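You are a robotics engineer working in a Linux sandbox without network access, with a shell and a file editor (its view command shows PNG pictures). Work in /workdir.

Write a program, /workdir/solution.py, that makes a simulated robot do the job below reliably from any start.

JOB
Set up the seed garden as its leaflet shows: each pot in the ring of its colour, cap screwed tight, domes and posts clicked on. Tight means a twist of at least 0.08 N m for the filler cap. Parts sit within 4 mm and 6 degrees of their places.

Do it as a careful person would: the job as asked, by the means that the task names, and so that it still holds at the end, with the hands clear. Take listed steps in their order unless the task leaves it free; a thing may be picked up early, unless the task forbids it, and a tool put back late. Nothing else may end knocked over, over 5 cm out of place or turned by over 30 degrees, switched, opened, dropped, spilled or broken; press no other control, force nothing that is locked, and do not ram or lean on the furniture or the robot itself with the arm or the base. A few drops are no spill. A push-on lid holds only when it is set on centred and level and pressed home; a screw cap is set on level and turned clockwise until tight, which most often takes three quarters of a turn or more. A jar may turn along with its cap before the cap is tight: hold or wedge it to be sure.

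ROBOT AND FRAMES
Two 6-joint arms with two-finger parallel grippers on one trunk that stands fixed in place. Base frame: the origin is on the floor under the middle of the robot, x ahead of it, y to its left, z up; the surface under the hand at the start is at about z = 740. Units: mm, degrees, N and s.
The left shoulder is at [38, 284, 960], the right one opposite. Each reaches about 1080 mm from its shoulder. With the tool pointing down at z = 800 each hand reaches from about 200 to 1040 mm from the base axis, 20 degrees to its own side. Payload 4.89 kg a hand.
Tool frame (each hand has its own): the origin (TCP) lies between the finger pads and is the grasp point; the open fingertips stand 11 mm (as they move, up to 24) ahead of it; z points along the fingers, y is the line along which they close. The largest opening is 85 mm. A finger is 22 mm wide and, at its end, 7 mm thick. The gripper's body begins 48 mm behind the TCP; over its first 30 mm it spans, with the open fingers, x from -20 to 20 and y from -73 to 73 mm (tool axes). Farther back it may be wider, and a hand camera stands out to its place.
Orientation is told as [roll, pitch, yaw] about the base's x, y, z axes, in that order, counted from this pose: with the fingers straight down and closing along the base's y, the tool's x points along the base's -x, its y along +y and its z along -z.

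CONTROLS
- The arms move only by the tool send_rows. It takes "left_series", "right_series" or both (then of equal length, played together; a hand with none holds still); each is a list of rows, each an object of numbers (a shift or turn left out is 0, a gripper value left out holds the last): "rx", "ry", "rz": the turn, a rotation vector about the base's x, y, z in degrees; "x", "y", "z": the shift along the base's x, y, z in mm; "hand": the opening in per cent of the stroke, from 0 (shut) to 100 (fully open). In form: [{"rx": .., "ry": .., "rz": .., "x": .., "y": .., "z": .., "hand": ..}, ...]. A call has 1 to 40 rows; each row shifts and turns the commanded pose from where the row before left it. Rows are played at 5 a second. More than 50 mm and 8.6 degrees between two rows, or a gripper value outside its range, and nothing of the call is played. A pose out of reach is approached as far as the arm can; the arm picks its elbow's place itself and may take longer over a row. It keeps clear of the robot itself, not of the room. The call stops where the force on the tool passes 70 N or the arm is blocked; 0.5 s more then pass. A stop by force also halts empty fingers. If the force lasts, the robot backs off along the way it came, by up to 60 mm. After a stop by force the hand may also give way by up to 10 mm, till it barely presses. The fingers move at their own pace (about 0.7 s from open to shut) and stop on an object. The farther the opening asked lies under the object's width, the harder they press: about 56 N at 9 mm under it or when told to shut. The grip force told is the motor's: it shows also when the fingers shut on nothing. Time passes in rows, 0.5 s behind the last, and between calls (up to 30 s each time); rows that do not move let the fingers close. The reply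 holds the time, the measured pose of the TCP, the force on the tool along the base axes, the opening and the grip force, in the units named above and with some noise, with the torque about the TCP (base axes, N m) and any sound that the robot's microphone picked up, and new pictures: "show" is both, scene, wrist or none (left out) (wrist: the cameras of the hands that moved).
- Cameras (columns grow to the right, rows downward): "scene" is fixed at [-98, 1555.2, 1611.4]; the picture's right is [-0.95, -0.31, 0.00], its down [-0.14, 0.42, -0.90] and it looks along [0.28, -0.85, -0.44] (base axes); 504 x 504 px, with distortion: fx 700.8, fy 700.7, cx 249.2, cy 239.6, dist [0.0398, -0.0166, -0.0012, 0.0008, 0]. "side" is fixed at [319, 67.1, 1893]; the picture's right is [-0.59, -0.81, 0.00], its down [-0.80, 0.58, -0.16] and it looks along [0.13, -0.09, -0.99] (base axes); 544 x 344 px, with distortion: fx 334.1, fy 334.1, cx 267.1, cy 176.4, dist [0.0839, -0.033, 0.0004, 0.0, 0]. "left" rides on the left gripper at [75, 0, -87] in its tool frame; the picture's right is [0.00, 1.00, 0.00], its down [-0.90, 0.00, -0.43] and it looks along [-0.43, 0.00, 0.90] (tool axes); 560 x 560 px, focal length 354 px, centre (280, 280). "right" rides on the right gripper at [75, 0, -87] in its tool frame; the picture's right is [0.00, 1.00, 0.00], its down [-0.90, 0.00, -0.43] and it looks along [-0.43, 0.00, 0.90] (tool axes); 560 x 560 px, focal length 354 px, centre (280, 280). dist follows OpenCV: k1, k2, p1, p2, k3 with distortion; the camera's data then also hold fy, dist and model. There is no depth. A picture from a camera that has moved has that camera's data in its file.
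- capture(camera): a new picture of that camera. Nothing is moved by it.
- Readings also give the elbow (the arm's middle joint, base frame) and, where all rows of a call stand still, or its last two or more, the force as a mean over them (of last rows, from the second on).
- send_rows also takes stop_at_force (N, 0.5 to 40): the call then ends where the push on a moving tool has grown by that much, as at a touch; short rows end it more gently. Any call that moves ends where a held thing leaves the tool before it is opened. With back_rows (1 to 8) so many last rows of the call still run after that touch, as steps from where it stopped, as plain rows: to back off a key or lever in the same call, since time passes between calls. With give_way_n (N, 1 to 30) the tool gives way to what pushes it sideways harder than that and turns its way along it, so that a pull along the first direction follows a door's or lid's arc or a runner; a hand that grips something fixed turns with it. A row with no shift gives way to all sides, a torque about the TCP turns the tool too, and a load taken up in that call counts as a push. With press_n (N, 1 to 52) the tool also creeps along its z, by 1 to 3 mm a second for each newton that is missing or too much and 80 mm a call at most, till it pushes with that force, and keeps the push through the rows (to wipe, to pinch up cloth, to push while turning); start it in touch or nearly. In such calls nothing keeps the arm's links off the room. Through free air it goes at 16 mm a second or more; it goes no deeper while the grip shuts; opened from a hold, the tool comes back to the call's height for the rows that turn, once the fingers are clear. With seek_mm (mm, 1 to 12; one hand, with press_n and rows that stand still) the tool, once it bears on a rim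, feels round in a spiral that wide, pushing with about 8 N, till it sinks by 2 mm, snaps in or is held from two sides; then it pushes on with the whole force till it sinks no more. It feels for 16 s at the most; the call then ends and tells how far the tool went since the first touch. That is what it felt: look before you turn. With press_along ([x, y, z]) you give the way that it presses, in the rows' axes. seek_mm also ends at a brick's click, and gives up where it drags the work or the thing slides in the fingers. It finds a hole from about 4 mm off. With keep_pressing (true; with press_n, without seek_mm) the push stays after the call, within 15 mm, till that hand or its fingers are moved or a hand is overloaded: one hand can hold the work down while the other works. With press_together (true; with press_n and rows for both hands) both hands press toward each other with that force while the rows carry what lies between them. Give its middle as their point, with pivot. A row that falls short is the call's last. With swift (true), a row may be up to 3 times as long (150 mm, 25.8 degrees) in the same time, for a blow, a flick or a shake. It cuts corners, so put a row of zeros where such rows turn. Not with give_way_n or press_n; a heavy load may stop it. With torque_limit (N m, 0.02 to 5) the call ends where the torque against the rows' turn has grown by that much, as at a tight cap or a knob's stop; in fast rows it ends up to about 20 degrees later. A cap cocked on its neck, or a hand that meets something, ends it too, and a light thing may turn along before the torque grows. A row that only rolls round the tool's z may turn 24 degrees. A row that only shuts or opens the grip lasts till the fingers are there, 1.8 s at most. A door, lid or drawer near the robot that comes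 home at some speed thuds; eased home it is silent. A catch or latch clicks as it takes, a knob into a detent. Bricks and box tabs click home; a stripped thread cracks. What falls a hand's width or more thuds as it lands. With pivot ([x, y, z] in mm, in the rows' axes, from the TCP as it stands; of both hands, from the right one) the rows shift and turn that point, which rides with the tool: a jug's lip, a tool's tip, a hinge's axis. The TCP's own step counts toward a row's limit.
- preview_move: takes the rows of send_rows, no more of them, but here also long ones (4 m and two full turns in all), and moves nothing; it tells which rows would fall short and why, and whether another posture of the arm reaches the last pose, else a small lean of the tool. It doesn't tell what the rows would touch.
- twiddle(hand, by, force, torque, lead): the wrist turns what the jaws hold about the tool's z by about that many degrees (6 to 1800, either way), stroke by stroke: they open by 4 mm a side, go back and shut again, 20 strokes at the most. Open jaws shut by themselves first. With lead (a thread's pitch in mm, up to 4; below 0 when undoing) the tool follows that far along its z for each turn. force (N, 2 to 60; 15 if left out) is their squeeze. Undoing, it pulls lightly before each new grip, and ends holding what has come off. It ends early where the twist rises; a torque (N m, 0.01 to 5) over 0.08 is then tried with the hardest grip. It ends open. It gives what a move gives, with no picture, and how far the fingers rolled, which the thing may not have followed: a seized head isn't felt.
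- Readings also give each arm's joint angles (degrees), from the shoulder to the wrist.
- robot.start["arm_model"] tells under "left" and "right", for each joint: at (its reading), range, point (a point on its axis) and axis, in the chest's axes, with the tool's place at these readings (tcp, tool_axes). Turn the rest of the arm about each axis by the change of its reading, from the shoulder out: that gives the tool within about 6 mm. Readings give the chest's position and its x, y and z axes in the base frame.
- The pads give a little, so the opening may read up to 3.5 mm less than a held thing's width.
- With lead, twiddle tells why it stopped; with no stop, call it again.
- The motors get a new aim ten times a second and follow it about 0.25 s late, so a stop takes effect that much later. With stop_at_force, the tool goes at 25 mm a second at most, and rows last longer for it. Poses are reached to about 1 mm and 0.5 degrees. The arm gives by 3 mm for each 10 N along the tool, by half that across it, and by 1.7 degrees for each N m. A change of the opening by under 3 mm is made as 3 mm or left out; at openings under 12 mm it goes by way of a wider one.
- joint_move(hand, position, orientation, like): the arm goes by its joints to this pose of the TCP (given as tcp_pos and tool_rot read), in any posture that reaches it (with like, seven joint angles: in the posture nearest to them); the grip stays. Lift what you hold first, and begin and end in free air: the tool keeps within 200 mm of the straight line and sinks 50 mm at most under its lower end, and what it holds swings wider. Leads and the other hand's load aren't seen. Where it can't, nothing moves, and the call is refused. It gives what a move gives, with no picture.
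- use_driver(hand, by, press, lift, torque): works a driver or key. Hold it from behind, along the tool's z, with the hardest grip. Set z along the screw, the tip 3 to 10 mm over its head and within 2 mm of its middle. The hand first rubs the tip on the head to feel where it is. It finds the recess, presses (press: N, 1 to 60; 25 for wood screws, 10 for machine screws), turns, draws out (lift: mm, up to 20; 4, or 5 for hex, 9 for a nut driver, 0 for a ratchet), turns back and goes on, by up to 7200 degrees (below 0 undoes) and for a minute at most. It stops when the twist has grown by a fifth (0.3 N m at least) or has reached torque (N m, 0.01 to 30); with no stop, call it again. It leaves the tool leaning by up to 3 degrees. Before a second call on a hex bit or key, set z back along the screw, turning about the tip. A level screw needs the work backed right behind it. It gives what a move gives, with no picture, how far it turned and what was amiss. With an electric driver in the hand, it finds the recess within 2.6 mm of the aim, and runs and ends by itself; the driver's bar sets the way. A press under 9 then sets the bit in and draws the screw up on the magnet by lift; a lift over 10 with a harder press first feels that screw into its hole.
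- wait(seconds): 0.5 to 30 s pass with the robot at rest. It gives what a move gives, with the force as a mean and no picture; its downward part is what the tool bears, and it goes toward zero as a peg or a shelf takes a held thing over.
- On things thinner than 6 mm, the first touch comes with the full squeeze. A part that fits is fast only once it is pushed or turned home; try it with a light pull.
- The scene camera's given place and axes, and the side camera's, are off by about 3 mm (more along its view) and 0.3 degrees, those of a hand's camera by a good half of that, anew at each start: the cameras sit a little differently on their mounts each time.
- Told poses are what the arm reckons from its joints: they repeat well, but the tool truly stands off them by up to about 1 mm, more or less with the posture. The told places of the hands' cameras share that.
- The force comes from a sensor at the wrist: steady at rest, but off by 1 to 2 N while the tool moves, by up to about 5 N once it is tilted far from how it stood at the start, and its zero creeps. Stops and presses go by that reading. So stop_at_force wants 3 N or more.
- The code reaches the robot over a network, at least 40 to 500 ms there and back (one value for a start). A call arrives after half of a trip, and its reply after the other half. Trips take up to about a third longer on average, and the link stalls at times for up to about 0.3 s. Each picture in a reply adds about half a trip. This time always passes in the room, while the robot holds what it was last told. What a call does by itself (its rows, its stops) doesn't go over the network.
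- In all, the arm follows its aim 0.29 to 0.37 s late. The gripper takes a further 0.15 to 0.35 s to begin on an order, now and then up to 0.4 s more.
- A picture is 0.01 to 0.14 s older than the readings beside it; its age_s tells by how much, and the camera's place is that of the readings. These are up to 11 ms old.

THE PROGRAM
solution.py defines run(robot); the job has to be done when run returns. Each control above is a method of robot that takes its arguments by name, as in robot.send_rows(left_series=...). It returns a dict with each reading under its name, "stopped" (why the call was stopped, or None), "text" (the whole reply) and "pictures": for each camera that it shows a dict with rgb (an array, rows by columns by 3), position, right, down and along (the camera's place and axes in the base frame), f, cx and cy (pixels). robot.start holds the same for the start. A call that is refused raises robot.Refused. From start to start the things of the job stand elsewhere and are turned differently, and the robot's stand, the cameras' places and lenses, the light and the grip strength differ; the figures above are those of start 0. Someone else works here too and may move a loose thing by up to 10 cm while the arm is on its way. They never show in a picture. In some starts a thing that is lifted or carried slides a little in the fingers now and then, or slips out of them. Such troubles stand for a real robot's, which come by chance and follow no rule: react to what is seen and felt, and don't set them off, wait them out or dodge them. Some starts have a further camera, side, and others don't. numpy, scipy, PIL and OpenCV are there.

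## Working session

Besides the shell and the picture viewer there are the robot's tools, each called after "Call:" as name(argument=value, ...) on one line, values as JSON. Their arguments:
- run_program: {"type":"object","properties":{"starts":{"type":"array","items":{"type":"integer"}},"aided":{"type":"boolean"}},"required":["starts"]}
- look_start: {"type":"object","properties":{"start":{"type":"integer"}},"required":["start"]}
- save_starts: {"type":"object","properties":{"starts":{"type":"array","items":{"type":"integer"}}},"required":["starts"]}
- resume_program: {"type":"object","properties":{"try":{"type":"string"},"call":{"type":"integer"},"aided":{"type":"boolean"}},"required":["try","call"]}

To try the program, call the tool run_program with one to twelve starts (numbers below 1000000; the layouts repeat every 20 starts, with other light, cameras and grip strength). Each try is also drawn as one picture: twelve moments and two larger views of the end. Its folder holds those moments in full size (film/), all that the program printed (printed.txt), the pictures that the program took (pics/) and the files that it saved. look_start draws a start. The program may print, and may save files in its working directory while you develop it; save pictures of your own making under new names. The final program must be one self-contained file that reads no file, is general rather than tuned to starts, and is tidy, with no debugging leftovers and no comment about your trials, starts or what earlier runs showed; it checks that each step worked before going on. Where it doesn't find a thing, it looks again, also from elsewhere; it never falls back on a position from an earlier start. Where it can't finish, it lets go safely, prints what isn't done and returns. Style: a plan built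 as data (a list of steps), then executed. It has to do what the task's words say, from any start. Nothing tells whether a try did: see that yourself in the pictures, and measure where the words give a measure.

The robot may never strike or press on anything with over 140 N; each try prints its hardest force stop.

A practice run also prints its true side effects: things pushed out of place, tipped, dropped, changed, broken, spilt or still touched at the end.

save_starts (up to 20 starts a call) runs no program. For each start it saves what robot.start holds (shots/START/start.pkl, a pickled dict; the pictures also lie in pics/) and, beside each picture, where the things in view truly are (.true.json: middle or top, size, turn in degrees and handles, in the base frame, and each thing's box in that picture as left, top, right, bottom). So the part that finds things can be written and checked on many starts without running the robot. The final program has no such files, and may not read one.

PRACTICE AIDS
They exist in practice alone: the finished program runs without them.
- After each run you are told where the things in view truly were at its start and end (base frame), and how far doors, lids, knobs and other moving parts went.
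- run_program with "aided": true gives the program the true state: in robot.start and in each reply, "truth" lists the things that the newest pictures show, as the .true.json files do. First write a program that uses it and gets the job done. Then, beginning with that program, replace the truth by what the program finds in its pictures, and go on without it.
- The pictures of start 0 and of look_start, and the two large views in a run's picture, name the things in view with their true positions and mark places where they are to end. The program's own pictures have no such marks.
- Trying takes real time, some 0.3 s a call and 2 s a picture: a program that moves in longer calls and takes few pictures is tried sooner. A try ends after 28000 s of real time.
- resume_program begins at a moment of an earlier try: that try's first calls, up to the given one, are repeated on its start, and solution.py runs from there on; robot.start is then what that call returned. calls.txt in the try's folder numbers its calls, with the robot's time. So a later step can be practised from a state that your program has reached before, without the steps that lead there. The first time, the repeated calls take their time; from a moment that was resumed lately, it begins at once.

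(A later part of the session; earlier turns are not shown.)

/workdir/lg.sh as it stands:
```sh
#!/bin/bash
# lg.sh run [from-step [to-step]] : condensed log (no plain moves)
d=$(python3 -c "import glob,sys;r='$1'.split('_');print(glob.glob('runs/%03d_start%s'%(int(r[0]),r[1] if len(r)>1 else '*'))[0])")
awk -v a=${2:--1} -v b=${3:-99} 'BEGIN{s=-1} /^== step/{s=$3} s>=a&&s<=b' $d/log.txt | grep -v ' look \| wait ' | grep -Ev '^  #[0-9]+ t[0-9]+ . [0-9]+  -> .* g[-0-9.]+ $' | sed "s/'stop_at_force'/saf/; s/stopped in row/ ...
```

Call:
run_program(starts=[200,221,242,263,284,305,326,347,368,389,410,432])

```text
start 200: the program ran to its end; ended at 1034 s after 569 calls; force stops 0; side effects: none; picture: runs/033_start200/film.png
truly, at the start (base frame, mm): garden tank middle [525.0, 91.0, 787.0], turned -90.0 degrees; level float middle [581.0, 319.0, 790.0], turned -90.0 degrees; grow deck middle [466.0, 437.0, 765.0], turned 0.0 degrees; green net pot middle [502.0, -144.0, 780.0], turned -90.0 degrees; seed sponge middle [349.0, -213.0, 783.0], turned -90.0 degrees; purple net pot middle [350.0, -143.0, 780.0], turned -90.0 degrees; seed sponge middle [425.0, -213.0, 783.0], turned -90.0 degrees; yellow net pot middle [578.0, -144.0, 780.0], turned -90.0 degrees; seed sponge middle [501.0, -214.0, 783.0], turned -90.0 degrees; orange net pot middle [426.0, -143.0, 780.0], turned -90.0 degrees; seed sponge middle [577.0, -214.0, 783.0], turned -90.0 degrees; lamp bar middle [375.0, 92.0, 757.0], turned -90.0 degrees; filler cap middle [361.0, 320.0, 758.0], turned -90.0 degrees; sprouting dome middle [349.0, -283.0, 765.0], turned -90.0 degrees; sprouting dome middle [425.0, -283.0, 765.0], turned -90.0 degrees; sprouting dome middle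 [501.0, -284.0, 765.0], turned -90.0 degrees
truly, at the end (base frame, mm): garden tank middle [525.0, 91.0, 787.0], turned -90.0 degrees; level float middle [559.0, 156.0, 812.0], turned -136.0 degrees; grow deck middle [526.0, 91.0, 833.0], turned -90.0 degrees; green net pot middle [507.0, 190.0, 817.0], turned -45.0 degrees; seed sponge middle [506.0, 191.0, 823.0], turned -90.0 degrees; purple net pot middle [505.0, 125.0, 817.0], turned -135.0 degrees; seed sponge middle [506.0, -7.0, 823.0], turned -91.0 degrees; yellow net pot middle [505.0, 58.0, 817.0], turned 44.0 degrees; seed sponge middle [505.0, 59.0, 823.0], turned -91.0 degrees; orange net pot middle [506.0, -7.0, 817.0], turned -90.0 degrees; seed sponge middle [505.0, 124.0, 823.0], turned -91.0 degrees; lamp bar middle [505.0, 91.0, 927.0], turned -91.0 degrees; filler cap middle [559.0, 25.0, 837.0], turned 146.0 degrees; sprouting dome middle [505.0, 58.0, 857.0], turned -151.0 degrees; sprouting dome middle [505.0, 125.0, 857.0], turned -31.0 degrees; sprouting dome middle [506.0, -7.0, 857.0], turned -90.0 degrees
The seed garden is set up.

start 221: the program ran to its end; ended at 979 s after 615 calls; force stops 0; side effects: none; picture: runs/033_start221/film.png
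truly, at the start (base frame, mm): garden tank middle [485.0, 52.0, 787.0], turned -92.0 degrees; level float middle [546.0, 279.0, 790.0], turned -92.0 degrees; grow deck middle [435.0, 399.0, 765.0], turned -2.0 degrees; green net pot middle [456.0, -182.0, 780.0], turned -92.0 degrees; seed sponge middle [302.0, -247.0, 783.0], turned -92.0 degrees; purple net pot middle [304.0, -177.0, 780.0], turned -92.0 degrees; seed sponge middle [378.0, -250.0, 783.0], turned -92.0 degrees; yellow net pot middle [532.0, -184.0, 780.0], turned -92.0 degrees; seed sponge middle [454.0, -252.0, 783.0], turned -92.0 degrees; orange net pot middle [380.0, -180.0, 780.0], turned -92.0 degrees; seed sponge middle [530.0, -254.0, 783.0], turned -92.0 degrees; lamp bar middle [335.0, 57.0, 757.0], turned -92.0 degrees; filler cap middle [326.0, 285.0, 758.0], turned -92.0 degrees; sprouting dome middle [300.0, -317.0, 765.0], turned -92.0 degrees; sprouting dome middle [376.0, -319.0, 765.0], turned -92.0 degrees; sprouting dome middle [452.0, -322.0, 765.0], turned -92.0 degrees
truly, at the end (base frame, mm): garden tank middle [485.0, 52.0, 787.0], turned -92.0 degrees; level float middle [522.0, 117.0, 812.0], turned -138.0 degrees; grow deck middle [486.0, 51.0, 833.0], turned -92.0 degrees; green net pot middle [470.0, 151.0, 817.0], turned -48.0 degrees; seed sponge middle [468.0, 85.0, 823.0], turned -94.0 degrees; purple net pot middle [468.0, 84.0, 817.0], turned -138.0 degrees; seed sponge middle [466.0, 19.0, 823.0], turned -95.0 degrees; yellow net pot middle [465.0, 19.0, 817.0], turned -138.0 degrees; seed sponge middle [464.0, -46.0, 823.0], turned -100.0 degrees; orange net pot middle [464.0, -46.0, 817.0], turned -95.0 degrees; seed sponge middle [470.0, 151.0, 823.0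], turned -94.0 degrees; lamp bar middle [466.0, 53.0, 927.0], turned -92.0 degrees; filler cap middle [518.0, -16.0, 837.0], turned 146.0 degrees; sprouting dome middle [464.0, -46.0, 857.0], turned -168.0 degrees; sprouting dome middle [468.0, 84.0, 857.0], turned -93.0 degrees; sprouting dome middle [470.0, 151.0, 857.0], turned -93.0 degrees
The seed garden is set up.

start 242: the program ran to its end; ended at 1084 s after 612 calls; force stops 0; side effects: none; picture: runs/033_start242/film.png
truly, at the start (base frame, mm): garden tank middle [486.0, 29.0, 787.0], turned -91.0 degrees; level float middle [543.0, 256.0, 790.0], turned -91.0 degrees; grow deck middle [429.0, 374.0, 765.0], turned -1.0 degrees; green net pot middle [462.0, -206.0, 780.0], turned -91.0 degrees; seed sponge middle [310.0, -275.0, 783.0], turned -91.0 degrees; purple net pot middle [310.0, -205.0, 780.0], turned -91.0 degrees; seed sponge middle [386.0, -275.0, 783.0], turned -91.0 degrees; yellow net pot middle [538.0, -207.0, 780.0], turned -91.0 degrees; seed sponge middle [462.0, -276.0, 783.0], turned -91.0 degrees; orange net pot middle [386.0, -205.0, 780.0], turned -91.0 degrees; seed sponge middle [538.0, -277.0, 783.0], turned -91.0 degrees; lamp bar middle [336.0, 30.0, 757.0], turned -91.0 degrees; filler cap middle [323.0, 258.0, 758.0], turned -91.0 degrees; sprouting dome middle [309.0, -345.0, 765.0], turned -91.0 degrees; sprouting dome middle [385.0, -345.0, 765.0], turned -91.0 degrees; sprouting dome middle [461.0, -346.0, 765.0], turned -91.0 degrees
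truly, at the end (base frame, mm): garden tank middle [488.0, 28.0, 787.0], turned -90.0 degrees; level float middle [522.0, 94.0, 812.0], turned -46.0 degrees; grow deck middle [486.0, 28.0, 833.0], turned -90.0 degrees; green net pot middle [467.0, 127.0, 817.0], turned -160.0 degrees; seed sponge middle [466.0, 60.0, 823.0], turned -87.0 degrees; purple net pot middle [466.0, 60.0, 817.0], turned -135.0 degrees; seed sponge middle [467.0, -70.0, 823.0], turned -91.0 degrees; yellow net pot middle [467.0, -4.0, 817.0], turned 44.0 degrees; seed sponge middle [466.0, -4.0, 823.0], turned -91.0 degrees; orange net pot middle [467.0, -71.0, 817.0], turned -90.0 degrees; seed sponge middle [467.0, 128.0, 823.0], turned -91.0 degrees; lamp bar middle [468.0, 27.0, 927.0], turned -90.0 degrees; filler cap middle [520.0, -38.0, 837.0], turned 148.0 degrees; sprouting dome middle [467.0, -71.0, 857.0], turned -61.0 degrees; sprouting dome middle [467.0, -4.0, 857.0], turned -166.0 degrees; sprouting dome middle [467.0, 127.0, 857.0], turned 165.0 degrees
The seed garden is set up.

start 263: the program ran to its end; ended at 1178 s after 678 calls; force stops 0; side effects: none; picture: runs/033_start263/film.png
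truly, at the start (base frame, mm): garden tank middle [520.0, 144.0, 787.0], turned -87.0 degrees; level float middle [564.0, 374.0, 790.0], turned -87.0 degrees; grow deck middle [444.0, 486.0, 765.0], turned 3.0 degrees; green net pot middle [508.0, -92.0, 780.0], turned -87.0 degrees; seed sponge middle [359.0, -168.0, 783.0], turned -87.0 degrees; purple net pot middle [356.0, -99.0, 780.0], turned -87.0 degrees; seed sponge middle [435.0, -165.0, 783.0], turned -87.0 degrees; yellow net pot middle [584.0, -88.0, 780.0], turned -87.0 degrees; seed sponge middle [511.0, -162.0, 783.0], turned -87.0 degrees; orange net pot middle [432.0, -95.0, 780.0], turned -87.0 degrees; seed sponge middle [587.0, -158.0, 783.0], turned -87.0 degrees; lamp bar middle [370.0, 137.0, 757.0], turned -87.0 degrees; filler cap middle [345.0, 364.0, 758.0], turned -87.0 degrees; sprouting dome middle [363.0, -238.0, 765.0], turned -87.0 degrees; sprouting dome middle [438.0, -235.0, 765.0], turned -87.0 degrees; sprouting dome middle [514.0, -232.0, 765.0], turned -87.0 degrees
truly, at the end (base frame, mm): garden tank middle [529.0, 141.0, 787.0], turned -84.0 degrees; level float middle [555.0, 210.0, 812.0], turned -128.0 degrees; grow deck middle [529.0, 140.0, 833.0], turned -84.0 degrees; green net pot middle [501.0, 236.0, 817.0], turned -111.0 degrees; seed sponge middle [500.0, 236.0, 823.0], turned -81.0 degrees; purple net pot middle [507.0, 170.0, 817.0], turned -97.0 degrees; seed sponge middle [520.0, 41.0, 823.0], turned -75.0 degrees; yellow net pot middle [514.0, 106.0, 817.0], turned -97.0 degrees; seed sponge middle [507.0, 169.0, 823.0], turned -77.0 degrees; orange net pot middle [521.0, 40.0, 817.0], turned -67.0 degrees; seed sponge middle [514.0, 107.0, 823.0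], turned -80.0 degrees; lamp bar middle [510.0, 138.0, 927.0], turned -83.0 degrees; filler cap middle [570.0, 78.0, 838.0], turned -177.0 degrees; sprouting dome middle [501.0, 236.0, 857.0], turned -67.0 degrees; sprouting dome middle [514.0, 106.0, 857.0], turned -82.0 degrees; sprouting dome middle [521.0, 40.0, 857.0], turned -37.0 degrees
Taking it up again: the cap does not sit in its place
The seed garden is set up.

start 284: the program ran to its end; ended at 1265 s after 526 calls; force stops 0; side effects: none; picture: runs/033_start284/film.png
truly, at the start (base frame, mm): garden tank middle [514.0, 44.0, 787.0], turned -89.0 degrees; level float middle [566.0, 273.0, 790.0], turned -89.0 degrees; grow deck middle [450.0, 388.0, 765.0], turned 1.0 degrees; green net pot middle [495.0, -191.0, 780.0], turned -89.0 degrees; seed sponge middle [344.0, -263.0, 783.0], turned -89.0 degrees; purple net pot middle [343.0, -193.0, 780.0], turned -89.0 degrees; seed sponge middle [420.0, -262.0, 783.0], turned -89.0 degrees; yellow net pot middle [571.0, -190.0, 780.0], turned -89.0 degrees; seed sponge middle [496.0, -261.0, 783.0], turned -89.0 degrees; orange net pot middle [419.0, -192.0, 780.0], turned -89.0 degrees; seed sponge middle [572.0, -260.0, 783.0], turned -89.0 degrees; lamp bar middle [364.0, 42.0, 757.0], turned -89.0 degrees; filler cap middle [346.0, 270.0, 758.0], turned -89.0 degrees; sprouting dome middle [345.0, -333.0, 765.0], turned -89.0 degrees; sprouting dome middle [421.0, -332.0, 765.0], turned -89.0 degrees; sprouting dome middle [497.0, -331.0, 765.0], turned -89.0 degrees
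truly, at the end (base frame, mm): garden tank middle [514.0, 44.0, 787.0], turned -89.0 degrees; level float middle [548.0, 110.0, 812.0], turned -134.0 degrees; grow deck middle [514.0, 43.0, 833.0], turned -89.0 degrees; green net pot middle [494.0, 142.0, 817.0], turned -112.0 degrees; seed sponge middle [344.0, -263.0, 783.0], turned -89.0 degrees; purple net pot middle [495.0, 76.0, 817.0], turned -107.0 degrees; seed sponge middle [495.0, -55.0, 823.0], turned -89.0 degrees; yellow net pot middle [495.0, 10.0, 817.0], turned 20.0 degrees; seed sponge middle [506.0, -215.0, 780.0], turned -70.0 degrees; orange net pot middle [495.0, -56.0, 817.0], turned -87.0 degrees; seed sponge middle [572.0, -260.0, 783.0], turned -89.0 degrees; lamp bar middle [364.0, 42.0, 757.0], turned -89.0 degrees; filler cap middle [549.0, -22.0, 837.0], turned 59.0 degrees; sprouting dome middle [345.0, -333.0, 765.0], turned -89.0 degrees; sprouting dome middle [421.0, -332.0, 765.0], turned -89.0 degrees; sprouting dome middle [497.0, -331.0, 765.0], turned -89.0 degrees
Taking it up again: the sponge 2 slipped out of the fingers
Taking it up again: the sponge 2 is nowhere to be seen
Taking it up again: the sponge 2 is nowhere to be seen
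Taking it up again: the sponge 2 is nowhere to be seen
Taking it up again: the sponge 2 is nowhere to be seen
Taking it up again: the sponge 2 is nowhere to be seen
Taking it up again: the sponge 2 is nowhere to be seen
Taking it up again: the sponge 2 is nowhere to be seen
Not done: sponge 2, sponge 3, sponge 4, dome 1, dome 2, dome 3, dome 4, post 1, post 2, lamp bar

start 305: the program ran to its end; ended at 987 s after 565 calls; force stops 0; side effects: none; picture: runs/033_start305/film.png
truly, at the start (base frame, mm): garden tank middle [499.0, 81.0, 787.0], turned -92.0 degrees; level float middle [561.0, 308.0, 790.0], turned -92.0 degrees; grow deck middle [450.0, 428.0, 765.0], turned -2.0 degrees; green net pot middle [471.0, -153.0, 780.0], turned -92.0 degrees; seed sponge middle [317.0, -218.0, 783.0], turned -92.0 degrees; purple net pot middle [319.0, -148.0, 780.0], turned -92.0 degrees; seed sponge middle [393.0, -221.0, 783.0], turned -92.0 degrees; yellow net pot middle [547.0, -155.0, 780.0], turned -92.0 degrees; seed sponge middle [469.0, -223.0, 783.0], turned -92.0 degrees; orange net pot middle [395.0, -151.0, 780.0], turned -92.0 degrees; seed sponge middle [544.0, -225.0, 783.0], turned -92.0 degrees; lamp bar middle [350.0, 86.0, 757.0], turned -92.0 degrees; filler cap middle [341.0, 314.0, 758.0], turned -92.0 degrees; sprouting dome middle [315.0, -288.0, 765.0], turned -92.0 degrees; sprouting dome middle [391.0, -291.0, 765.0], turned -92.0 degrees; sprouting dome middle [466.0, -293.0, 765.0], turned -92.0 degrees
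truly, at the end (base frame, mm): garden tank middle [503.0, 82.0, 787.0], turned -93.0 degrees; level float middle [541.0, 146.0, 812.0], turned -48.0 degrees; grow deck middle [503.0, 81.0, 833.0], turned -93.0 degrees; green net pot middle [488.0, 181.0, 817.0], turned -79.0 degrees; seed sponge middle [487.0, 116.0, 823.0], turned -91.0 degrees; purple net pot middle [486.0, 116.0, 817.0], turned -169.0 degrees; seed sponge middle [481.0, 48.0, 823.0], turned -97.0 degrees; yellow net pot middle [482.0, 48.0, 817.0], turned -169.0 degrees; seed sponge middle [478.0, -16.0, 823.0], turned -93.0 degrees; orange net pot middle [479.0, -16.0, 817.0], turned -94.0 degrees; seed sponge middle [487.0, 181.0, 823.0], turned -97.0 degrees; lamp bar middle [483.0, 82.0, 927.0], turned -93.0 degrees; filler cap middle [533.0, 13.0, 837.0], turned 140.0 degrees; sprouting dome middle [482.0, 48.0, 857.0], turned -154.0 degrees; sprouting dome middle [486.0, 116.0, 857.0], turned -94.0 degrees; sprouting dome middle [488.0, 181.0, 857.0], turned 24.0 degrees
The seed garden is set up.

start 326: the program ran to its end; ended at 1066 s after 586 calls; force stops 0; side effects: none; picture: runs/033_start326/film.png
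truly, at the start (base frame, mm): garden tank middle [481.0, 58.0, 787.0], turned -88.0 degrees; level float middle [526.0, 288.0, 790.0], turned -88.0 degrees; grow deck middle [406.0, 400.0, 765.0], turned 2.0 degrees; green net pot middle [468.0, -178.0, 780.0], turned -88.0 degrees; seed sponge middle [320.0, -254.0, 783.0], turned -88.0 degrees; purple net pot middle [317.0, -184.0, 780.0], turned -88.0 degrees; seed sponge middle [395.0, -251.0, 783.0], turned -88.0 degrees; yellow net pot middle [544.0, -174.0, 780.0], turned -88.0 degrees; seed sponge middle [471.0, -248.0, 783.0], turned -88.0 degrees; orange net pot middle [393.0, -181.0, 780.0], turned -88.0 degrees; seed sponge middle [547.0, -244.0, 783.0], turned -88.0 degrees; lamp bar middle [331.0, 52.0, 757.0], turned -88.0 degrees; filler cap middle [306.0, 279.0, 758.0], turned -88.0 degrees; sprouting dome middle [322.0, -324.0, 765.0], turned -88.0 degrees; sprouting dome middle [398.0, -321.0, 765.0], turned -88.0 degrees; sprouting dome middle [474.0, -317.0, 765.0], turned -88.0 degrees
truly, at the end (base frame, mm): garden tank middle [483.0, 58.0, 787.0], turned -89.0 degrees; level float middle [517.0, 125.0, 812.0], turned -130.0 degrees; grow deck middle [482.0, 59.0, 833.0], turned -89.0 degrees; green net pot middle [461.0, 158.0, 817.0], turned -102.0 degrees; seed sponge middle [461.0, 92.0, 823.0], turned -84.0 degrees; purple net pot middle [462.0, 92.0, 817.0], turned -102.0 degrees; seed sponge middle [465.0, -41.0, 823.0], turned -85.0 degrees; yellow net pot middle [463.0, 26.0, 817.0], turned 78.0 degrees; seed sponge middle [462.0, 27.0, 823.0], turned -87.0 degrees; orange net pot middle [466.0, -41.0, 817.0], turned -73.0 degrees; seed sponge middle [461.0, 159.0, 823.0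], turned -85.0 degrees; lamp bar middle [464.0, 58.0, 927.0], turned -89.0 degrees; filler cap middle [517.0, -7.0, 837.0], turned 55.0 degrees; sprouting dome middle [466.0, -41.0, 857.0], turned -41.0 degrees; sprouting dome middle [462.0, 92.0, 857.0], turned -26.0 degrees; sprouting dome middle [461.0, 158.0, 857.0], turned -57.0 degrees
The seed garden is set up.

start 347: the program ran to its end; ended at 1012 s after 579 calls; force stops 0; side effects: none; picture: runs/033_start347/film.png
truly, at the start (base frame, mm): garden tank middle [507.0, 47.0, 787.0], turned -90.0 degrees; level float middle [562.0, 275.0, 790.0], turned -90.0 degrees; grow deck middle [447.0, 392.0, 765.0], turned 0.0 degrees; green net pot middle [486.0, -188.0, 780.0], turned -90.0 degrees; seed sponge middle [334.0, -258.0, 783.0], turned -90.0 degrees; purple net pot middle [334.0, -188.0, 780.0], turned -90.0 degrees; seed sponge middle [410.0, -258.0, 783.0], turned -90.0 degrees; yellow net pot middle [562.0, -188.0, 780.0], turned -90.0 degrees; seed sponge middle [486.0, -258.0, 783.0], turned -90.0 degrees; orange net pot middle [410.0, -188.0, 780.0], turned -90.0 degrees; seed sponge middle [562.0, -258.0, 783.0], turned -90.0 degrees; lamp bar middle [357.0, 47.0, 757.0], turned -90.0 degrees; filler cap middle [342.0, 275.0, 758.0], turned -90.0 degrees; sprouting dome middle [334.0, -328.0, 765.0], turned -90.0 degrees; sprouting dome middle [410.0, -328.0, 765.0], turned -90.0 degrees; sprouting dome middle [486.0, -328.0, 765.0], turned -90.0 degrees
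truly, at the end (base frame, mm): garden tank middle [508.0, 47.0, 787.0], turned -90.0 degrees; level float middle [542.0, 112.0, 812.0], turned -135.0 degrees; grow deck middle [507.0, 47.0, 833.0], turned -90.0 degrees; green net pot middle [489.0, 146.0, 817.0], turned -106.0 degrees; seed sponge middle [488.0, 146.0, 823.0], turned -94.0 degrees; purple net pot middle [488.0, 80.0, 817.0], turned -165.0 degrees; seed sponge middle [487.0, -51.0, 823.0], turned -90.0 degrees; yellow net pot middle [488.0, 15.0, 817.0], turned -107.0 degrees; seed sponge middle [488.0, 15.0, 823.0], turned -89.0 degrees; orange net pot middle [488.0, -52.0, 817.0], turned -89.0 degrees; seed sponge middle [487.0, 80.0, 823.0], turned -89.0 degrees; lamp bar middle [489.0, 47.0, 927.0], turned -90.0 degrees; filler cap middle [541.0, -19.0, 837.0], turned 52.0 degrees; sprouting dome middle [488.0, -52.0, 857.0], turned 135.0 degrees; sprouting dome middle [489.0, 146.0, 857.0], turned -31.0 degrees; sprouting dome middle [488.0, 80.0, 857.0], turned -15.0 degrees
The seed garden is set up.

start 368: the program ran to its end; ended at 996 s after 569 calls; force stops 0; side effects: none; picture: runs/033_start368/film.png
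truly, at the start (base frame, mm): garden tank middle [502.0, 54.0, 787.0], turned -93.0 degrees; level float middle [568.0, 279.0, 790.0], turned -93.0 degrees; grow deck middle [458.0, 401.0, 765.0], turned -3.0 degrees; green net pot middle [469.0, -180.0, 780.0], turned -93.0 degrees; seed sponge middle [314.0, -243.0, 783.0], turned -93.0 degrees; purple net pot middle [318.0, -173.0, 780.0], turned -93.0 degrees; seed sponge middle [390.0, -246.0, 783.0], turned -93.0 degrees; yellow net pot middle [545.0, -183.0, 780.0], turned -93.0 degrees; seed sponge middle [466.0, -250.0, 783.0], turned -93.0 degrees; orange net pot middle [393.0, -176.0, 780.0], turned -93.0 degrees; seed sponge middle [542.0, -253.0, 783.0], turned -93.0 degrees; lamp bar middle [352.0, 61.0, 757.0], turned -93.0 degrees; filler cap middle [348.0, 289.0, 758.0], turned -93.0 degrees; sprouting dome middle [311.0, -313.0, 765.0], turned -93.0 degrees; sprouting dome middle [387.0, -316.0, 765.0], turned -93.0 degrees; sprouting dome middle [463.0, -320.0, 765.0], turned -93.0 degrees
truly, at the end (base frame, mm): garden tank middle [500.0, 53.0, 787.0], turned -91.0 degrees; level float middle [536.0, 118.0, 812.0], turned -134.0 degrees; grow deck middle [501.0, 54.0, 833.0], turned -91.0 degrees; green net pot middle [484.0, 154.0, 817.0], turned -49.0 degrees; seed sponge middle [481.0, 22.0, 823.0], turned -96.0 degrees; purple net pot middle [483.0, 88.0, 817.0], turned -154.0 degrees; seed sponge middle [484.0, 154.0, 823.0], turned -95.0 degrees; yellow net pot middle [481.0, 22.0, 817.0], turned -137.0 degrees; seed sponge middle [480.0, -43.0, 823.0], turned -95.0 degrees; orange net pot middle [480.0, -44.0, 817.0], turned -99.0 degrees; seed sponge middle [482.0, 89.0, 823.0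], turned -96.0 degrees; lamp bar middle [480.0, 54.0, 927.0], turned -91.0 degrees; filler cap middle [534.0, -13.0, 837.0], turned 140.0 degrees; sprouting dome middle [480.0, -44.0, 857.0], turned -93.0 degrees; sprouting dome middle [481.0, 22.0, 857.0], turned 6.0 degrees; sprouting dome middle [483.0, 88.0, 857.0], turned -94.0 degrees
Taking it up again: the dome 2 has been moved
The seed garden is set up.

start 389: the program ran to its end; ended at 1137 s after 573 calls; force stops 0; side effects: none; picture: runs/033_start389/film.png
truly, at the start (base frame, mm): garden tank middle [534.0, 143.0, 787.0], turned -91.0 degrees; level float middle [592.0, 371.0, 790.0], turned -91.0 degrees; grow deck middle [478.0, 489.0, 765.0], turned -1.0 degrees; green net pot middle [510.0, -92.0, 780.0], turned -91.0 degrees; seed sponge middle [357.0, -160.0, 783.0], turned -91.0 degrees; purple net pot middle [358.0, -90.0, 780.0], turned -91.0 degrees; seed sponge middle [433.0, -161.0, 783.0], turned -91.0 degrees; yellow net pot middle [586.0, -92.0, 780.0], turned -91.0 degrees; seed sponge middle [509.0, -162.0, 783.0], turned -91.0 degrees; orange net pot middle [434.0, -91.0, 780.0], turned -91.0 degrees; seed sponge middle [585.0, -162.0, 783.0], turned -91.0 degrees; lamp bar middle [384.0, 145.0, 757.0], turned -91.0 degrees; filler cap middle [372.0, 373.0, 758.0], turned -91.0 degrees; sprouting dome middle [356.0, -230.0, 765.0], turned -91.0 degrees; sprouting dome middle [432.0, -231.0, 765.0], turned -91.0 degrees; sprouting dome middle [508.0, -232.0, 765.0], turned -91.0 degrees
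truly, at the end (base frame, mm): garden tank middle [535.0, 143.0, 787.0], turned -91.0 degrees; level float middle [570.0, 208.0, 812.0], turned -137.0 degrees; grow deck middle [535.0, 144.0, 833.0], turned -90.0 degrees; green net pot middle [516.0, 243.0, 817.0], turned -136.0 degrees; seed sponge middle [516.0, 244.0, 823.0], turned -100.0 degrees; purple net pot middle [517.0, 178.0, 817.0], turned -163.0 degrees; seed sponge middle [515.0, 45.0, 823.0], turned -91.0 degrees; yellow net pot middle [515.0, 111.0, 817.0], turned -136.0 degrees; seed sponge middle [516.0, 178.0, 823.0], turned -91.0 degrees; orange net pot middle [515.0, 45.0, 817.0], turned -90.0 degrees; seed sponge middle [515.0, 112.0, 823.0], turned -91.0 degrees; lamp bar middle [515.0, 144.0, 927.0], turned -91.0 degrees; filler cap middle [569.0, 78.0, 837.0], turned 141.0 degrees; sprouting dome middle [515.0, 111.0, 857.0], turned 30.0 degrees; sprouting dome middle [516.0, 243.0, 857.0], turned -91.0 degrees; sprouting dome middle [517.0, 178.0, 857.0], turned -75.0 degrees
The seed garden is set up.

start 410: the program ran to its end; ended at 993 s after 563 calls; force stops 0; side effects: none; picture: runs/033_start410/film.png
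truly, at the start (base frame, mm): garden tank middle [490.0, 93.0, 787.0], turned -89.0 degrees; level float middle [540.0, 322.0, 790.0], turned -89.0 degrees; grow deck middle [422.0, 436.0, 765.0], turned 1.0 degrees; green net pot middle [473.0, -143.0, 780.0], turned -89.0 degrees; seed sponge middle [322.0, -216.0, 783.0], turned -89.0 degrees; purple net pot middle [321.0, -146.0, 780.0], turned -89.0 degrees; seed sponge middle [398.0, -214.0, 783.0], turned -89.0 degrees; yellow net pot middle [549.0, -141.0, 780.0], turned -89.0 degrees; seed sponge middle [474.0, -213.0, 783.0], turned -89.0 degrees; orange net pot middle [397.0, -144.0, 780.0], turned -89.0 degrees; seed sponge middle [550.0, -211.0, 783.0], turned -89.0 degrees; lamp bar middle [340.0, 89.0, 757.0], turned -89.0 degrees; filler cap middle [320.0, 317.0, 758.0], turned -89.0 degrees; sprouting dome middle [324.0, -286.0, 765.0], turned -89.0 degrees; sprouting dome middle [400.0, -284.0, 765.0], turned -89.0 degrees; sprouting dome middle [476.0, -283.0, 765.0], turned -89.0 degrees
truly, at the end (base frame, mm): garden tank middle [489.0, 91.0, 787.0], turned -89.0 degrees; level float middle [523.0, 158.0, 812.0], turned -138.0 degrees; grow deck middle [490.0, 93.0, 833.0], turned -90.0 degrees; green net pot middle [471.0, 192.0, 817.0], turned -43.0 degrees; seed sponge middle [470.0, 127.0, 823.0], turned -87.0 degrees; purple net pot middle [470.0, 127.0, 817.0], turned -133.0 degrees; seed sponge middle [473.0, -7.0, 823.0], turned -77.0 degrees; yellow net pot middle [472.0, 59.0, 817.0], turned -133.0 degrees; seed sponge middle [471.0, 193.0, 823.0], turned -88.0 degrees; orange net pot middle [472.0, -6.0, 817.0], turned -89.0 degrees; seed sponge middle [472.0, 58.0, 823.0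], turned -92.0 degrees; lamp bar middle [469.0, 91.0, 927.0], turned -89.0 degrees; filler cap middle [525.0, 27.0, 840.0], turned 3.0 degrees; sprouting dome middle [472.0, -6.0, 857.0], turned -28.0 degrees; sprouting dome middle [472.0, 59.0, 857.0], turned -88.0 degrees; sprouting dome middle [471.0, 192.0, 857.0], turned -151.0 degrees
The seed garden is set up.

start 432: the program ran to its end; ended at 254 s after 122 calls; force stops 0; side effects: none; picture: runs/033_start432/film.png
truly, at the start (base frame, mm): garden tank middle [726.0, 69.0, 787.0], turned -92.0 degrees; level float middle [788.0, 295.0, 790.0], turned -92.0 degrees; grow deck middle [676.0, 415.0, 765.0], turned -2.0 degrees; green net pot middle [697.0, -165.0, 780.0], turned -92.0 degrees; seed sponge middle [543.0, -231.0, 783.0], turned -92.0 degrees; purple net pot middle [545.0, -161.0, 780.0], turned -92.0 degrees; seed sponge middle [619.0, -233.0, 783.0], turned -92.0 degrees; yellow net pot middle [773.0, -168.0, 780.0], turned -92.0 degrees; seed sponge middle [695.0, -235.0, 783.0], turned -92.0 degrees; orange net pot middle [621.0, -163.0, 780.0], turned -92.0 degrees; seed sponge middle [771.0, -238.0, 783.0], turned -92.0 degrees; lamp bar middle [576.0, 73.0, 757.0], turned -92.0 degrees; filler cap middle [568.0, 302.0, 758.0], turned -92.0 degrees; sprouting dome middle [541.0, -301.0, 765.0], turned -92.0 degrees; sprouting dome middle [617.0, -303.0, 765.0], turned -92.0 degrees; sprouting dome middle [693.0, -305.0, 765.0], turned -92.0 degrees
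truly, at the end (base frame, mm): garden tank middle [726.0, 69.0, 787.0], turned -92.0 degrees; level float middle [871.0, 166.0, 754.0], turned 70.0 degrees; grow deck middle [676.0, 415.0, 765.0], turned -2.0 degrees; green net pot middle [697.0, -165.0, 780.0], turned -92.0 degrees; seed sponge middle [543.0, -231.0, 783.0], turned -92.0 degrees; purple net pot middle [545.0, -161.0, 780.0], turned -92.0 degrees; seed sponge middle [619.0, -233.0, 783.0], turned -92.0 degrees; yellow net pot middle [773.0, -168.0, 780.0], turned -92.0 degrees; seed sponge middle [695.0, -235.0, 783.0], turned -92.0 degrees; orange net pot middle [621.0, -163.0, 780.0], turned -92.0 degrees; seed sponge middle [771.0, -238.0, 783.0], turned -92.0 degrees; lamp bar middle [576.0, 73.0, 757.0], turned -92.0 degrees; filler cap middle [568.0, 302.0, 758.0], turned -92.0 degrees; sprouting dome middle [541.0, -301.0, 765.0], turned -92.0 degrees; sprouting dome middle [617.0, -303.0, 765.0], turned -92.0 degrees; sprouting dome middle [693.0, -305.0, 765.0], turned -92.0 degrees
Taking it up again: the float slipped out of the fingers
Taking it up again: there is no room to take hold of the float
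Taking it up again: there is no room to take hold of the float
Taking it up again: there is no room to take hold of the float
Taking it up again: there is no room to take hold of the float
Taking it up again: there is no room to take hold of the float
Taking it up again: there is no room to take hold of the float
Taking it up again: there is no room to take hold of the float
Not done: float, deck, cap, deck, orange pot, yellow pot, purple pot, green pot, sponge 1, sponge 2, sponge 3, sponge 4, dome 1, dome 2, dome 3, dome 4, post 1, post 2, lamp bar
```

```bash
cd /workdir
W=190 ./lg.sh 33_410 2 2 | cut -c1-190 | sed "s/'press_along': \[0, 0, -1\]//" | tail -32
```

```text
== step 2 cap -> deck  (call 80, real 427s)
  #82 t168 l 14 [54.0] -> [320.3 315.7 948.5] [0.1 -0.1 -0.1] F[0.0 0.4 -0.4] T[-0.010 0.010 0.000] w54.0 g0.2 
     follow cap [83] 0.91 [319.5 317.1 750.3] h0.0 l0.0 d[-0.6 0.5 0.0] 
  #85 t177 l 30 {saf: 6} -> [319.5 317.2 806.3] [0.1 -0.1 -0.1] F[-0.1 0.1 -0.1] T[-0.030 -0.030 0.010] w54.0 g0.0 
     follow cap [83, 86] 0.92 [319.4 316.9 750.3] h0.0 l0.0 d[-0.1 -0.2 0.0] 
  #87 t180 l 10 {saf: 6} -> [319.4 316.7 775.2] [0.1 -0.1 -0.1] F[0.0 0.0 0.1] T[-0.010 -0.010 0.020] w54.0 g0.1 
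  #88 t182 l 3 [22.0] -> [319.3 316.6 775.3] [0.1 -0.1 -0.1] F[-0.2 0.1 0.4] T[-0.050 -0.030 0.010] w33.8 g55.4 
     follow deck [92] 1.00 [489.4 92.7 818.5] h-88.8 l0.0 d[-0.3 -0.1 0.0] 
     load cap [92] 0.95 [553.3 -1.1 904.5] h-44.1 l0.2 d[-0.3 -0.4 0.5] in hand [-0.3 -0.1 25.5] [0.1 -0.3 0.0]
  #95 t192 l 3 {saf: 6} -> [524.8 28.1 887.5] [-0.1 0.4 -43.8] F[-0.2 0.0 -0.2] T[-0.020 -0.030 0.000] w33.8 g55.8 
     load cap [96] 0.95 [524.9 27.9 861.9] h-43.8 l0.2 d[-0.1 0.0 0.0] in hand [-0.4 -0.1 25.6] [0.1 -0.4 0.0]
  #99 t197 l 12 {saf: 5} -> [524.9 27.6 858.8] [0.0 0.3 -43.8] F[-0.3 0.1 0.4] T[-0.050 -0.130 0.020] w33.8 g55.9 row 8: TOUCH
  #103 t204 l 9 {'press_n': 10, , 'torque_limit': 0.085} -> [523.1 25.3 853.9] [-0.5 0.3 -80.0] F[-3.0 -1.0 8.8] T[-0.040 -0.210 0.030] w33.4 g56.2 
  #104 t206 l 3 [44.0] -> [523.0 25.4 853.9] [-0.4 0.3 -80.0] F[-0.1 -0.1 0.0] T[0.010 -0.030 0.020] w44.5 g0.1 
  #108 t217 l 7 {saf: 6} -> [525.1 27.0 854.4] [-0.1 0.0 82.2] F[-0.2 0.1 -0.5] T[-0.030 -0.040 0.020] w44.5 g0.1 
  #109 t218 l 3 [22.0] -> [523.6 27.2 854.3] [0.1 0.0 82.2] F[-3.3 0.8 0.5] T[-0.060 0.030 0.020] w33.1 g51.5 
  #113 t231 l 40 {'press_n': 10, , 'torque_limit': 0.085} -> [524.4 27.3 852.8] [-0.4 0.0 -77.8] F[-5.6 -0.3 9.4] T[0.050 0.010 0.020] w33.1 g51.1 
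  #114 t233 l 3 [44.0] -> [524.3 27.3 852.8] [-0.3 0.0 -77.8] F[0.0 -0.1 -0.0] T[-0.010 0.010 0.010] w43.7 g0.1 
  #118 t243 l 6 {saf: 6} -> [525.2 26.5 852.5] [-0.1 0.0 81.9] F[-0.2 0.3 0.1] T[-0.040 -0.040 0.000] w43.7 g0.0 
  #119 t245 l 3 [22.0] -> [524.3 26.6 852.2] [0.4 -0.1 81.9] F[-1.9 0.6 -0.1] T[-0.060 0.050 0.020] w33.8 g55.6 
  #123 t251 l 40 {'press_n': 10, , 'torque_limit': 0.085} -> [524.1 26.7 851.9] [0.3 -0.1 57.6] F[-0.2 -0.2 0.2] T[0.000 0.020 -0.030] w33.8 g55.3 row 8: the torque 
  #124 t252 l 2 {'press_n': 12, , 'keep_pressing': True} -> [524.1 26.7 851.8] [0.2 -0.1 56.4] F[-4.9 3.3 18.5] T[0.030 0.100 0.100] w33.8 g55.4 
  #128 t257 l 2 {'press_n': 12, , 'keep_pressing': True} -> [524.1 26.6 851.8] [0.2 -0.1 55.0] F[-3.3 2.1 11.6] T[0.050 0.080 0.100] w33.8 g56.4 
  #132 t261 l 2 {'press_n': 12, , 'keep_pressing': True} -> [524.2 26.6 851.8] [0.1 -0.1 53.7] F[-3.8 2.3 14.2] T[0.070 0.110 0.100] w33.8 g55.8 
  #136 t266 l 2 {'press_n': 12, , 'keep_pressing': True} -> [524.3 26.6 851.8] [0.1 -0.1 52.1] F[-3.1 1.9 11.2] T[0.070 0.100 0.120] w33.8 g55.9 
  #140 t271 l 2 {'press_n': 12, , 'keep_pressing': True} -> [524.3 26.5 851.8] [0.1 -0.1 50.6] F[-3.5 2.1 11.6] T[0.010 0.050 0.170] w33.8 g54.7 
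  #144 t276 l 3 [44.0] -> [525.1 25.9 850.1] [0.4 0.0 50.4] F[-1.3 0.6 8.4] T[0.020 0.060 -0.020] w42.9 g1.4 
```

```bash
cd /workdir && W=190 ./lg.sh 33_263 2 2 | sed "s/, 'press_along': \[0, 0, -1\]//; s/'keep_pressing': True/keep/" | cut -c1-175 | tail -62
```

```text
== step 2 cap -> deck  (call 80, real 430s)
  #82 t170 l 13 [54.0] -> [340.0 362.5 948.3] [-0.2 0.0 -0.4] F[0.1 0.2 -0.1] T[0.040 0.050 0.020] w54.0 g0.0 
     follow cap [83] 0.90 [344.3 364.3 750.8] h0.0 l0.0 d[4.0 1.2 0.0] 
  #85 t178 l 30 {saf: 6} -> [344.1 364.5 806.9] [0.3 -0.1 0.1] F[-0.4 0.0 0.5] T[0.030 -0.060 0.000] w54.0 g0.1 
     follow cap [83, 86] 0.84 [344.3 364.4 750.8] h0.0 l0.0 d[-0.1 0.1 0.0] 
  #87 t182 l 10 {saf: 6} -> [344.2 364.4 776.1] [0.3 -0.1 0.1] F[-0.2 0.8 0.5] T[-0.100 -0.030 0.000] w54.0 g0.0 
  #88 t184 l 3 [22.0] -> [344.2 364.5 776.2] [0.3 -0.1 0.1] F[-0.2 0.4 0.6] T[-0.040 -0.070 0.010] w34.0 g57.8 
     follow deck [92] 1.00 [519.8 144.0 819.0] h-87.7 l0.0 d[0.1 0.1 0.0] 
     load cap [92] 0.83 [584.0 52.8 908.7] h-42.7 l0.4 d[-0.5 0.1 0.1] in hand [-0.6 -0.1 25.5] [0.2 -0.4 0.0]
  #95 t194 l 3 {saf: 6} -> [556.3 79.9 887.7] [0.4 0.4 -42.7] F[-0.2 0.3 0.9] T[-0.030 -0.030 0.010] w33.3 g53.6 
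     load cap [96] 0.81 [556.6 79.6 862.1] h-42.7 l0.1 d[-0.1 -0.0 0.1] in hand [-0.6 -0.1 25.6] [0.2 -0.4 0.0]
  #99 t198 l 12 {saf: 5} -> [555.8 79.7 859.4] [0.3 0.4 -42.7] F[0.3 0.5 0.4] T[-0.070 0.050 0.010] w33.3 g54.6 row 8: TOUCH
  #103 t205 l 9 {'press_n': 10, 'torque_limit': 0.085} -> [558.0 80.1 856.7] [-0.6 0.0 -78.6] F[1.5 1.4 11.0] T[-0.270 0.480 0.060] w33.3 g54.7 
  #104 t208 l 3 [44.0] -> [558.0 80.1 856.8] [-0.6 0.0 -78.7] F[0.3 0.3 0.4] T[-0.030 0.050 0.010] w43.7 g0.0 
  #108 t218 l 7 {saf: 6} -> [556.5 80.1 857.0] [-0.1 0.0 82.1] F[-0.6 -0.2 0.5] T[0.050 -0.090 0.010] w43.7 g0.0 
  #109 t220 l 3 [22.0] -> [556.6 80.1 857.2] [-0.1 0.0 82.1] F[-0.2 -0.3 0.5] T[0.050 -0.060 0.010] w34.4 g57.8 
  #113 t228 l 40 {'press_n': 10, 'torque_limit': 0.085} -> [557.9 79.3 856.0] [0.1 0.2 27.7] F[0.5 1.0 1.2] T[0.020 0.050 -0.030] w34.0 g57.9 row 15: the torque gr
  #114 t229 l 2 {'press_n': 12, keep} -> [558.0 79.1 855.9] [0.3 0.2 26.4] F[-2.5 1.5 15.7] T[0.130 0.220 0.060] w34.0 g57.2 
  #118 t234 l 2 {'press_n': 12, keep} -> [558.1 79.0 855.8] [0.2 0.3 24.9] F[-0.6 0.6 11.8] T[0.300 0.390 0.050] w34.0 g57.7 
  #122 t239 l 2 {'press_n': 12, keep} -> [558.2 78.9 855.8] [0.3 0.3 23.4] F[-1.6 1.5 11.3] T[0.030 0.130 0.040] w34.0 g57.6 
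  #126 t243 l 2 {'press_n': 12, keep} -> [558.2 78.8 855.7] [0.2 0.3 22.0] F[-1.2 0.6 12.0] T[0.290 0.300 0.050] w33.7 g57.5 
  #130 t248 l 2 {'press_n': 12, keep} -> [558.2 78.9 855.9] [0.3 0.3 20.5] F[-1.5 1.2 11.9] T[0.080 0.160 0.050] w33.7 g57.3 
  #134 t253 l 2 {'press_n': 12, keep} -> [558.2 78.8 855.9] [0.3 0.3 19.0] F[-0.9 0.1 12.3] T[0.360 0.370 0.130] w33.7 g57.6 
  #138 t257 l 2 {'press_n': 12, keep} -> [558.3 78.7 855.8] [0.3 0.3 17.5] F[-1.5 0.7 12.2] T[0.350 0.270 0.160] w33.7 g57.6 
  #142 t263 l 3 [44.0] -> [558.6 78.3 855.2] [0.2 0.2 17.3] F[-0.5 0.5 10.5] T[0.250 0.180 0.040] w44.8 g2.6 
     follow deck [148] 0.38 [518.3 147.7 819.0] h-89.9 l0.0 d[-1.5 3.7 0.0] 
     sits cap [148, 145] 0.46 [553.7 82.3 835.1] h-87.7 l0.0 d[-2.7 2.8 4.3] 
  MISHAP the cap does not sit in its place
== step 2 cap -> deck  (call 148, real 719s)
     follow deck [152] 0.39 [518.5 147.9 819.0] h-90.0 l0.0 d[-1.3 3.9 0.0] 
     sits cap [152, 149] 0.84 [555.1 83.1 829.3] h-87.7 l0.0 d[-1.3 3.7 -1.5] 
     sits cap [152] 0.85 [555.0 83.0 830.8] h-87.7 l0.0 d[-1.4 3.5 0.0] 
  #154 t276 l 14 [54.0] -> [555.5 83.4 977.4] [0.0 0.0 -72.6] F[0.6 0.2 -0.3] T[-0.040 0.120 0.000] w54.0 g0.0 
     follow cap [155] 0.75 [552.9 80.3 830.8] h-87.7 l0.0 d[-2.1 -2.6 0.0] 
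  #157 t283 l 19 {saf: 6} -> [553.3 80.3 887.6] [0.0 0.0 -72.6] F[-0.5 0.3 -0.3] T[-0.010 -0.090 0.030] w54.0 g0.2 
     follow cap [155, 158] 0.50 [554.4 79.4 830.8] h-87.7 l0.0 d[1.5 -1.0 0.0] 
     follow cap [155, 158] 0.83 [553.2 81.8 836.8] h-87.7 l0.0 d[0.3 1.4 6.0] 
  #159 t286 l 8 {saf: 6} -> [553.6 81.5 862.3] [0.0 0.0 -72.6] F[0.1 0.2 -0.3] T[0.000 0.010 0.010] w54.0 g0.0 
  #160 t288 l 3 [22.0] -> [553.6 81.5 862.3] [0.1 0.0 -72.6] F[0.0 0.0 -0.3] T[-0.020 0.000 0.010] w34.0 g57.7 
  #164 t293 l 2 {'press_n': 10, 'torque_limit': 0.085} -> [553.8 81.4 862.2] [-0.2 0.2 -80.6] F[-2.8 1.6 13.3] T[-0.020 0.210 0.020] w34.0 g57.8 
  #165 t295 l 3 [44.0] -> [553.9 81.4 862.2] [-0.2 0.2 -80.6] F[-0.1 -0.1 -0.2] T[0.000 -0.040 0.020] w43.7 g0.1 
  #169 t306 l 7 {saf: 6} -> [553.8 82.3 862.4] [0.0 0.0 81.6] F[0.3 -0.4 0.1] T[0.080 0.020 0.010] w43.7 g0.1 
  #170 t308 l 3 [22.0] -> [553.8 82.3 862.5] [-0.1 0.0 82.1] F[0.4 -0.4 -0.0] T[0.090 -0.020 0.020] w34.4 g57.5 
  #174 t322 l 40 {'press_n': 10, 'torque_limit': 0.085} -> [554.3 81.7 859.8] [-0.8 -0.4 -77.9] F[-0.9 1.2 9.1] T[-0.340 0.480 0.060] w34.0 g58.1 
  #175 t325 l 3 [44.0] -> [554.5 81.8 859.8] [-1.0 -0.2 -78.0] F[-0.4 0.6 0.2] T[-0.080 -0.060 0.010] w43.7 g0.1 
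  #179 t335 l 7 {saf: 6} -> [552.5 81.2 859.9] [0.0 0.1 82.1] F[-0.3 -0.2 0.2] T[0.070 -0.050 0.020] w43.7 g0.1 
  #180 t337 l 3 [22.0] -> [552.5 81.2 860.2] [0.2 0.1 82.1] F[-0.3 0.1 0.7] T[0.020 0.040 0.030] w33.3 g57.4 
  #184 t350 l 40 {'press_n': 10, 'torque_limit': 0.085} -> [553.3 81.2 857.3] [-1.2 -0.2 -53.6] F[0.4 -0.3 1.6] T[-0.020 0.020 -0.020] w33.3 g57.9 row 35: the torq
  #185 t352 l 2 {'press_n': 12, keep} -> [553.3 81.2 857.2] [-1.3 -0.2 -54.9] F[-2.3 1.6 11.9] T[-0.030 0.080 0.060] w33.3 g57.5 
  #189 t356 l 2 {'press_n': 12, keep} -> [553.4 81.2 857.2] [-1.4 -0.3 -56.3] F[-2.3 1.8 12.3] T[-0.050 0.060 0.060] w33.3 g57.7 
  #193 t361 l 2 {'press_n': 12, keep} -> [553.4 81.3 857.2] [-1.5 -0.4 -58.0] F[-1.8 2.2 12.2] T[-0.060 0.280 0.070] w33.3 g58.4 
  #197 t366 l 2 {'press_n': 12, keep} -> [553.5 81.2 857.1] [-1.6 -0.4 -59.4] F[-2.2 2.7 12.6] T[-0.300 0.140 0.090] w33.3 g57.3 
  #201 t370 l 2 {'press_n': 12, keep} -> [553.6 81.2 857.1] [-1.7 -0.3 -60.9] F[-1.4 2.0 12.6] T[-0.040 0.360 0.070] w33.3 g57.7 
  #205 t375 l 2 {'press_n': 12, keep} -> [553.6 81.2 857.1] [-1.7 -0.5 -62.4] F[-1.1 1.9 10.2] T[-0.040 0.300 0.090] w33.3 g57.6 
  #209 t380 l 2 {'press_n': 12, keep} -> [553.7 81.1 857.1] [-1.8 -0.5 -63.9] F[-1.6 1.5 11.2] T[-0.190 0.420 0.090] w33.3 g57.6 
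  #213 t384 l 2 {'press_n': 12, keep} -> [553.7 80.7 857.0] [-1.9 -0.3 -65.5] F[-2.6 2.2 12.7] T[-0.030 0.350 0.050] w33.3 g57.5 
  #217 t389 l 2 {'press_n': 12, keep} -> [554.1 80.7 856.7] [-1.9 -0.4 -66.9] F[1.2 -1.6 11.5] T[0.050 0.420 0.100] w33.3 g57.4 
  #221 t394 l 2 {'press_n': 12, keep} -> [554.1 80.8 856.7] [-2.0 -0.5 -68.3] F[-0.3 -0.3 14.6] T[-0.170 0.410 0.160] w33.3 g57.3 
  #225 t398 l 2 {'press_n': 12, keep} -> [554.1 80.8 856.7] [-2.0 -0.6 -69.8] F[0.8 0.2 11.1] T[-0.170 0.350 0.160] w33.3 g57.9 
  #229 t403 l 2 {'press_n': 12, keep} -> [554.1 80.8 856.7] [-2.1 -0.6 -71.3] F[0.0 -0.8 12.7] T[-0.070 0.370 0.160] w33.3 g58.0 
  #233 t408 l 2 {'press_n': 12, keep} -> [554.1 80.8 856.7] [-2.1 -0.6 -72.6] F[0.0 -1.3 12.8] T[-0.120 0.450 0.200] w33.3 g57.3 
  #237 t413 l 3 [44.0] -> [553.3 81.5 855.2] [-1.3 -0.4 -73.1] F[0.1 0.4 9.7] T[-0.020 0.260 0.010] w44.8 g1.3 
```

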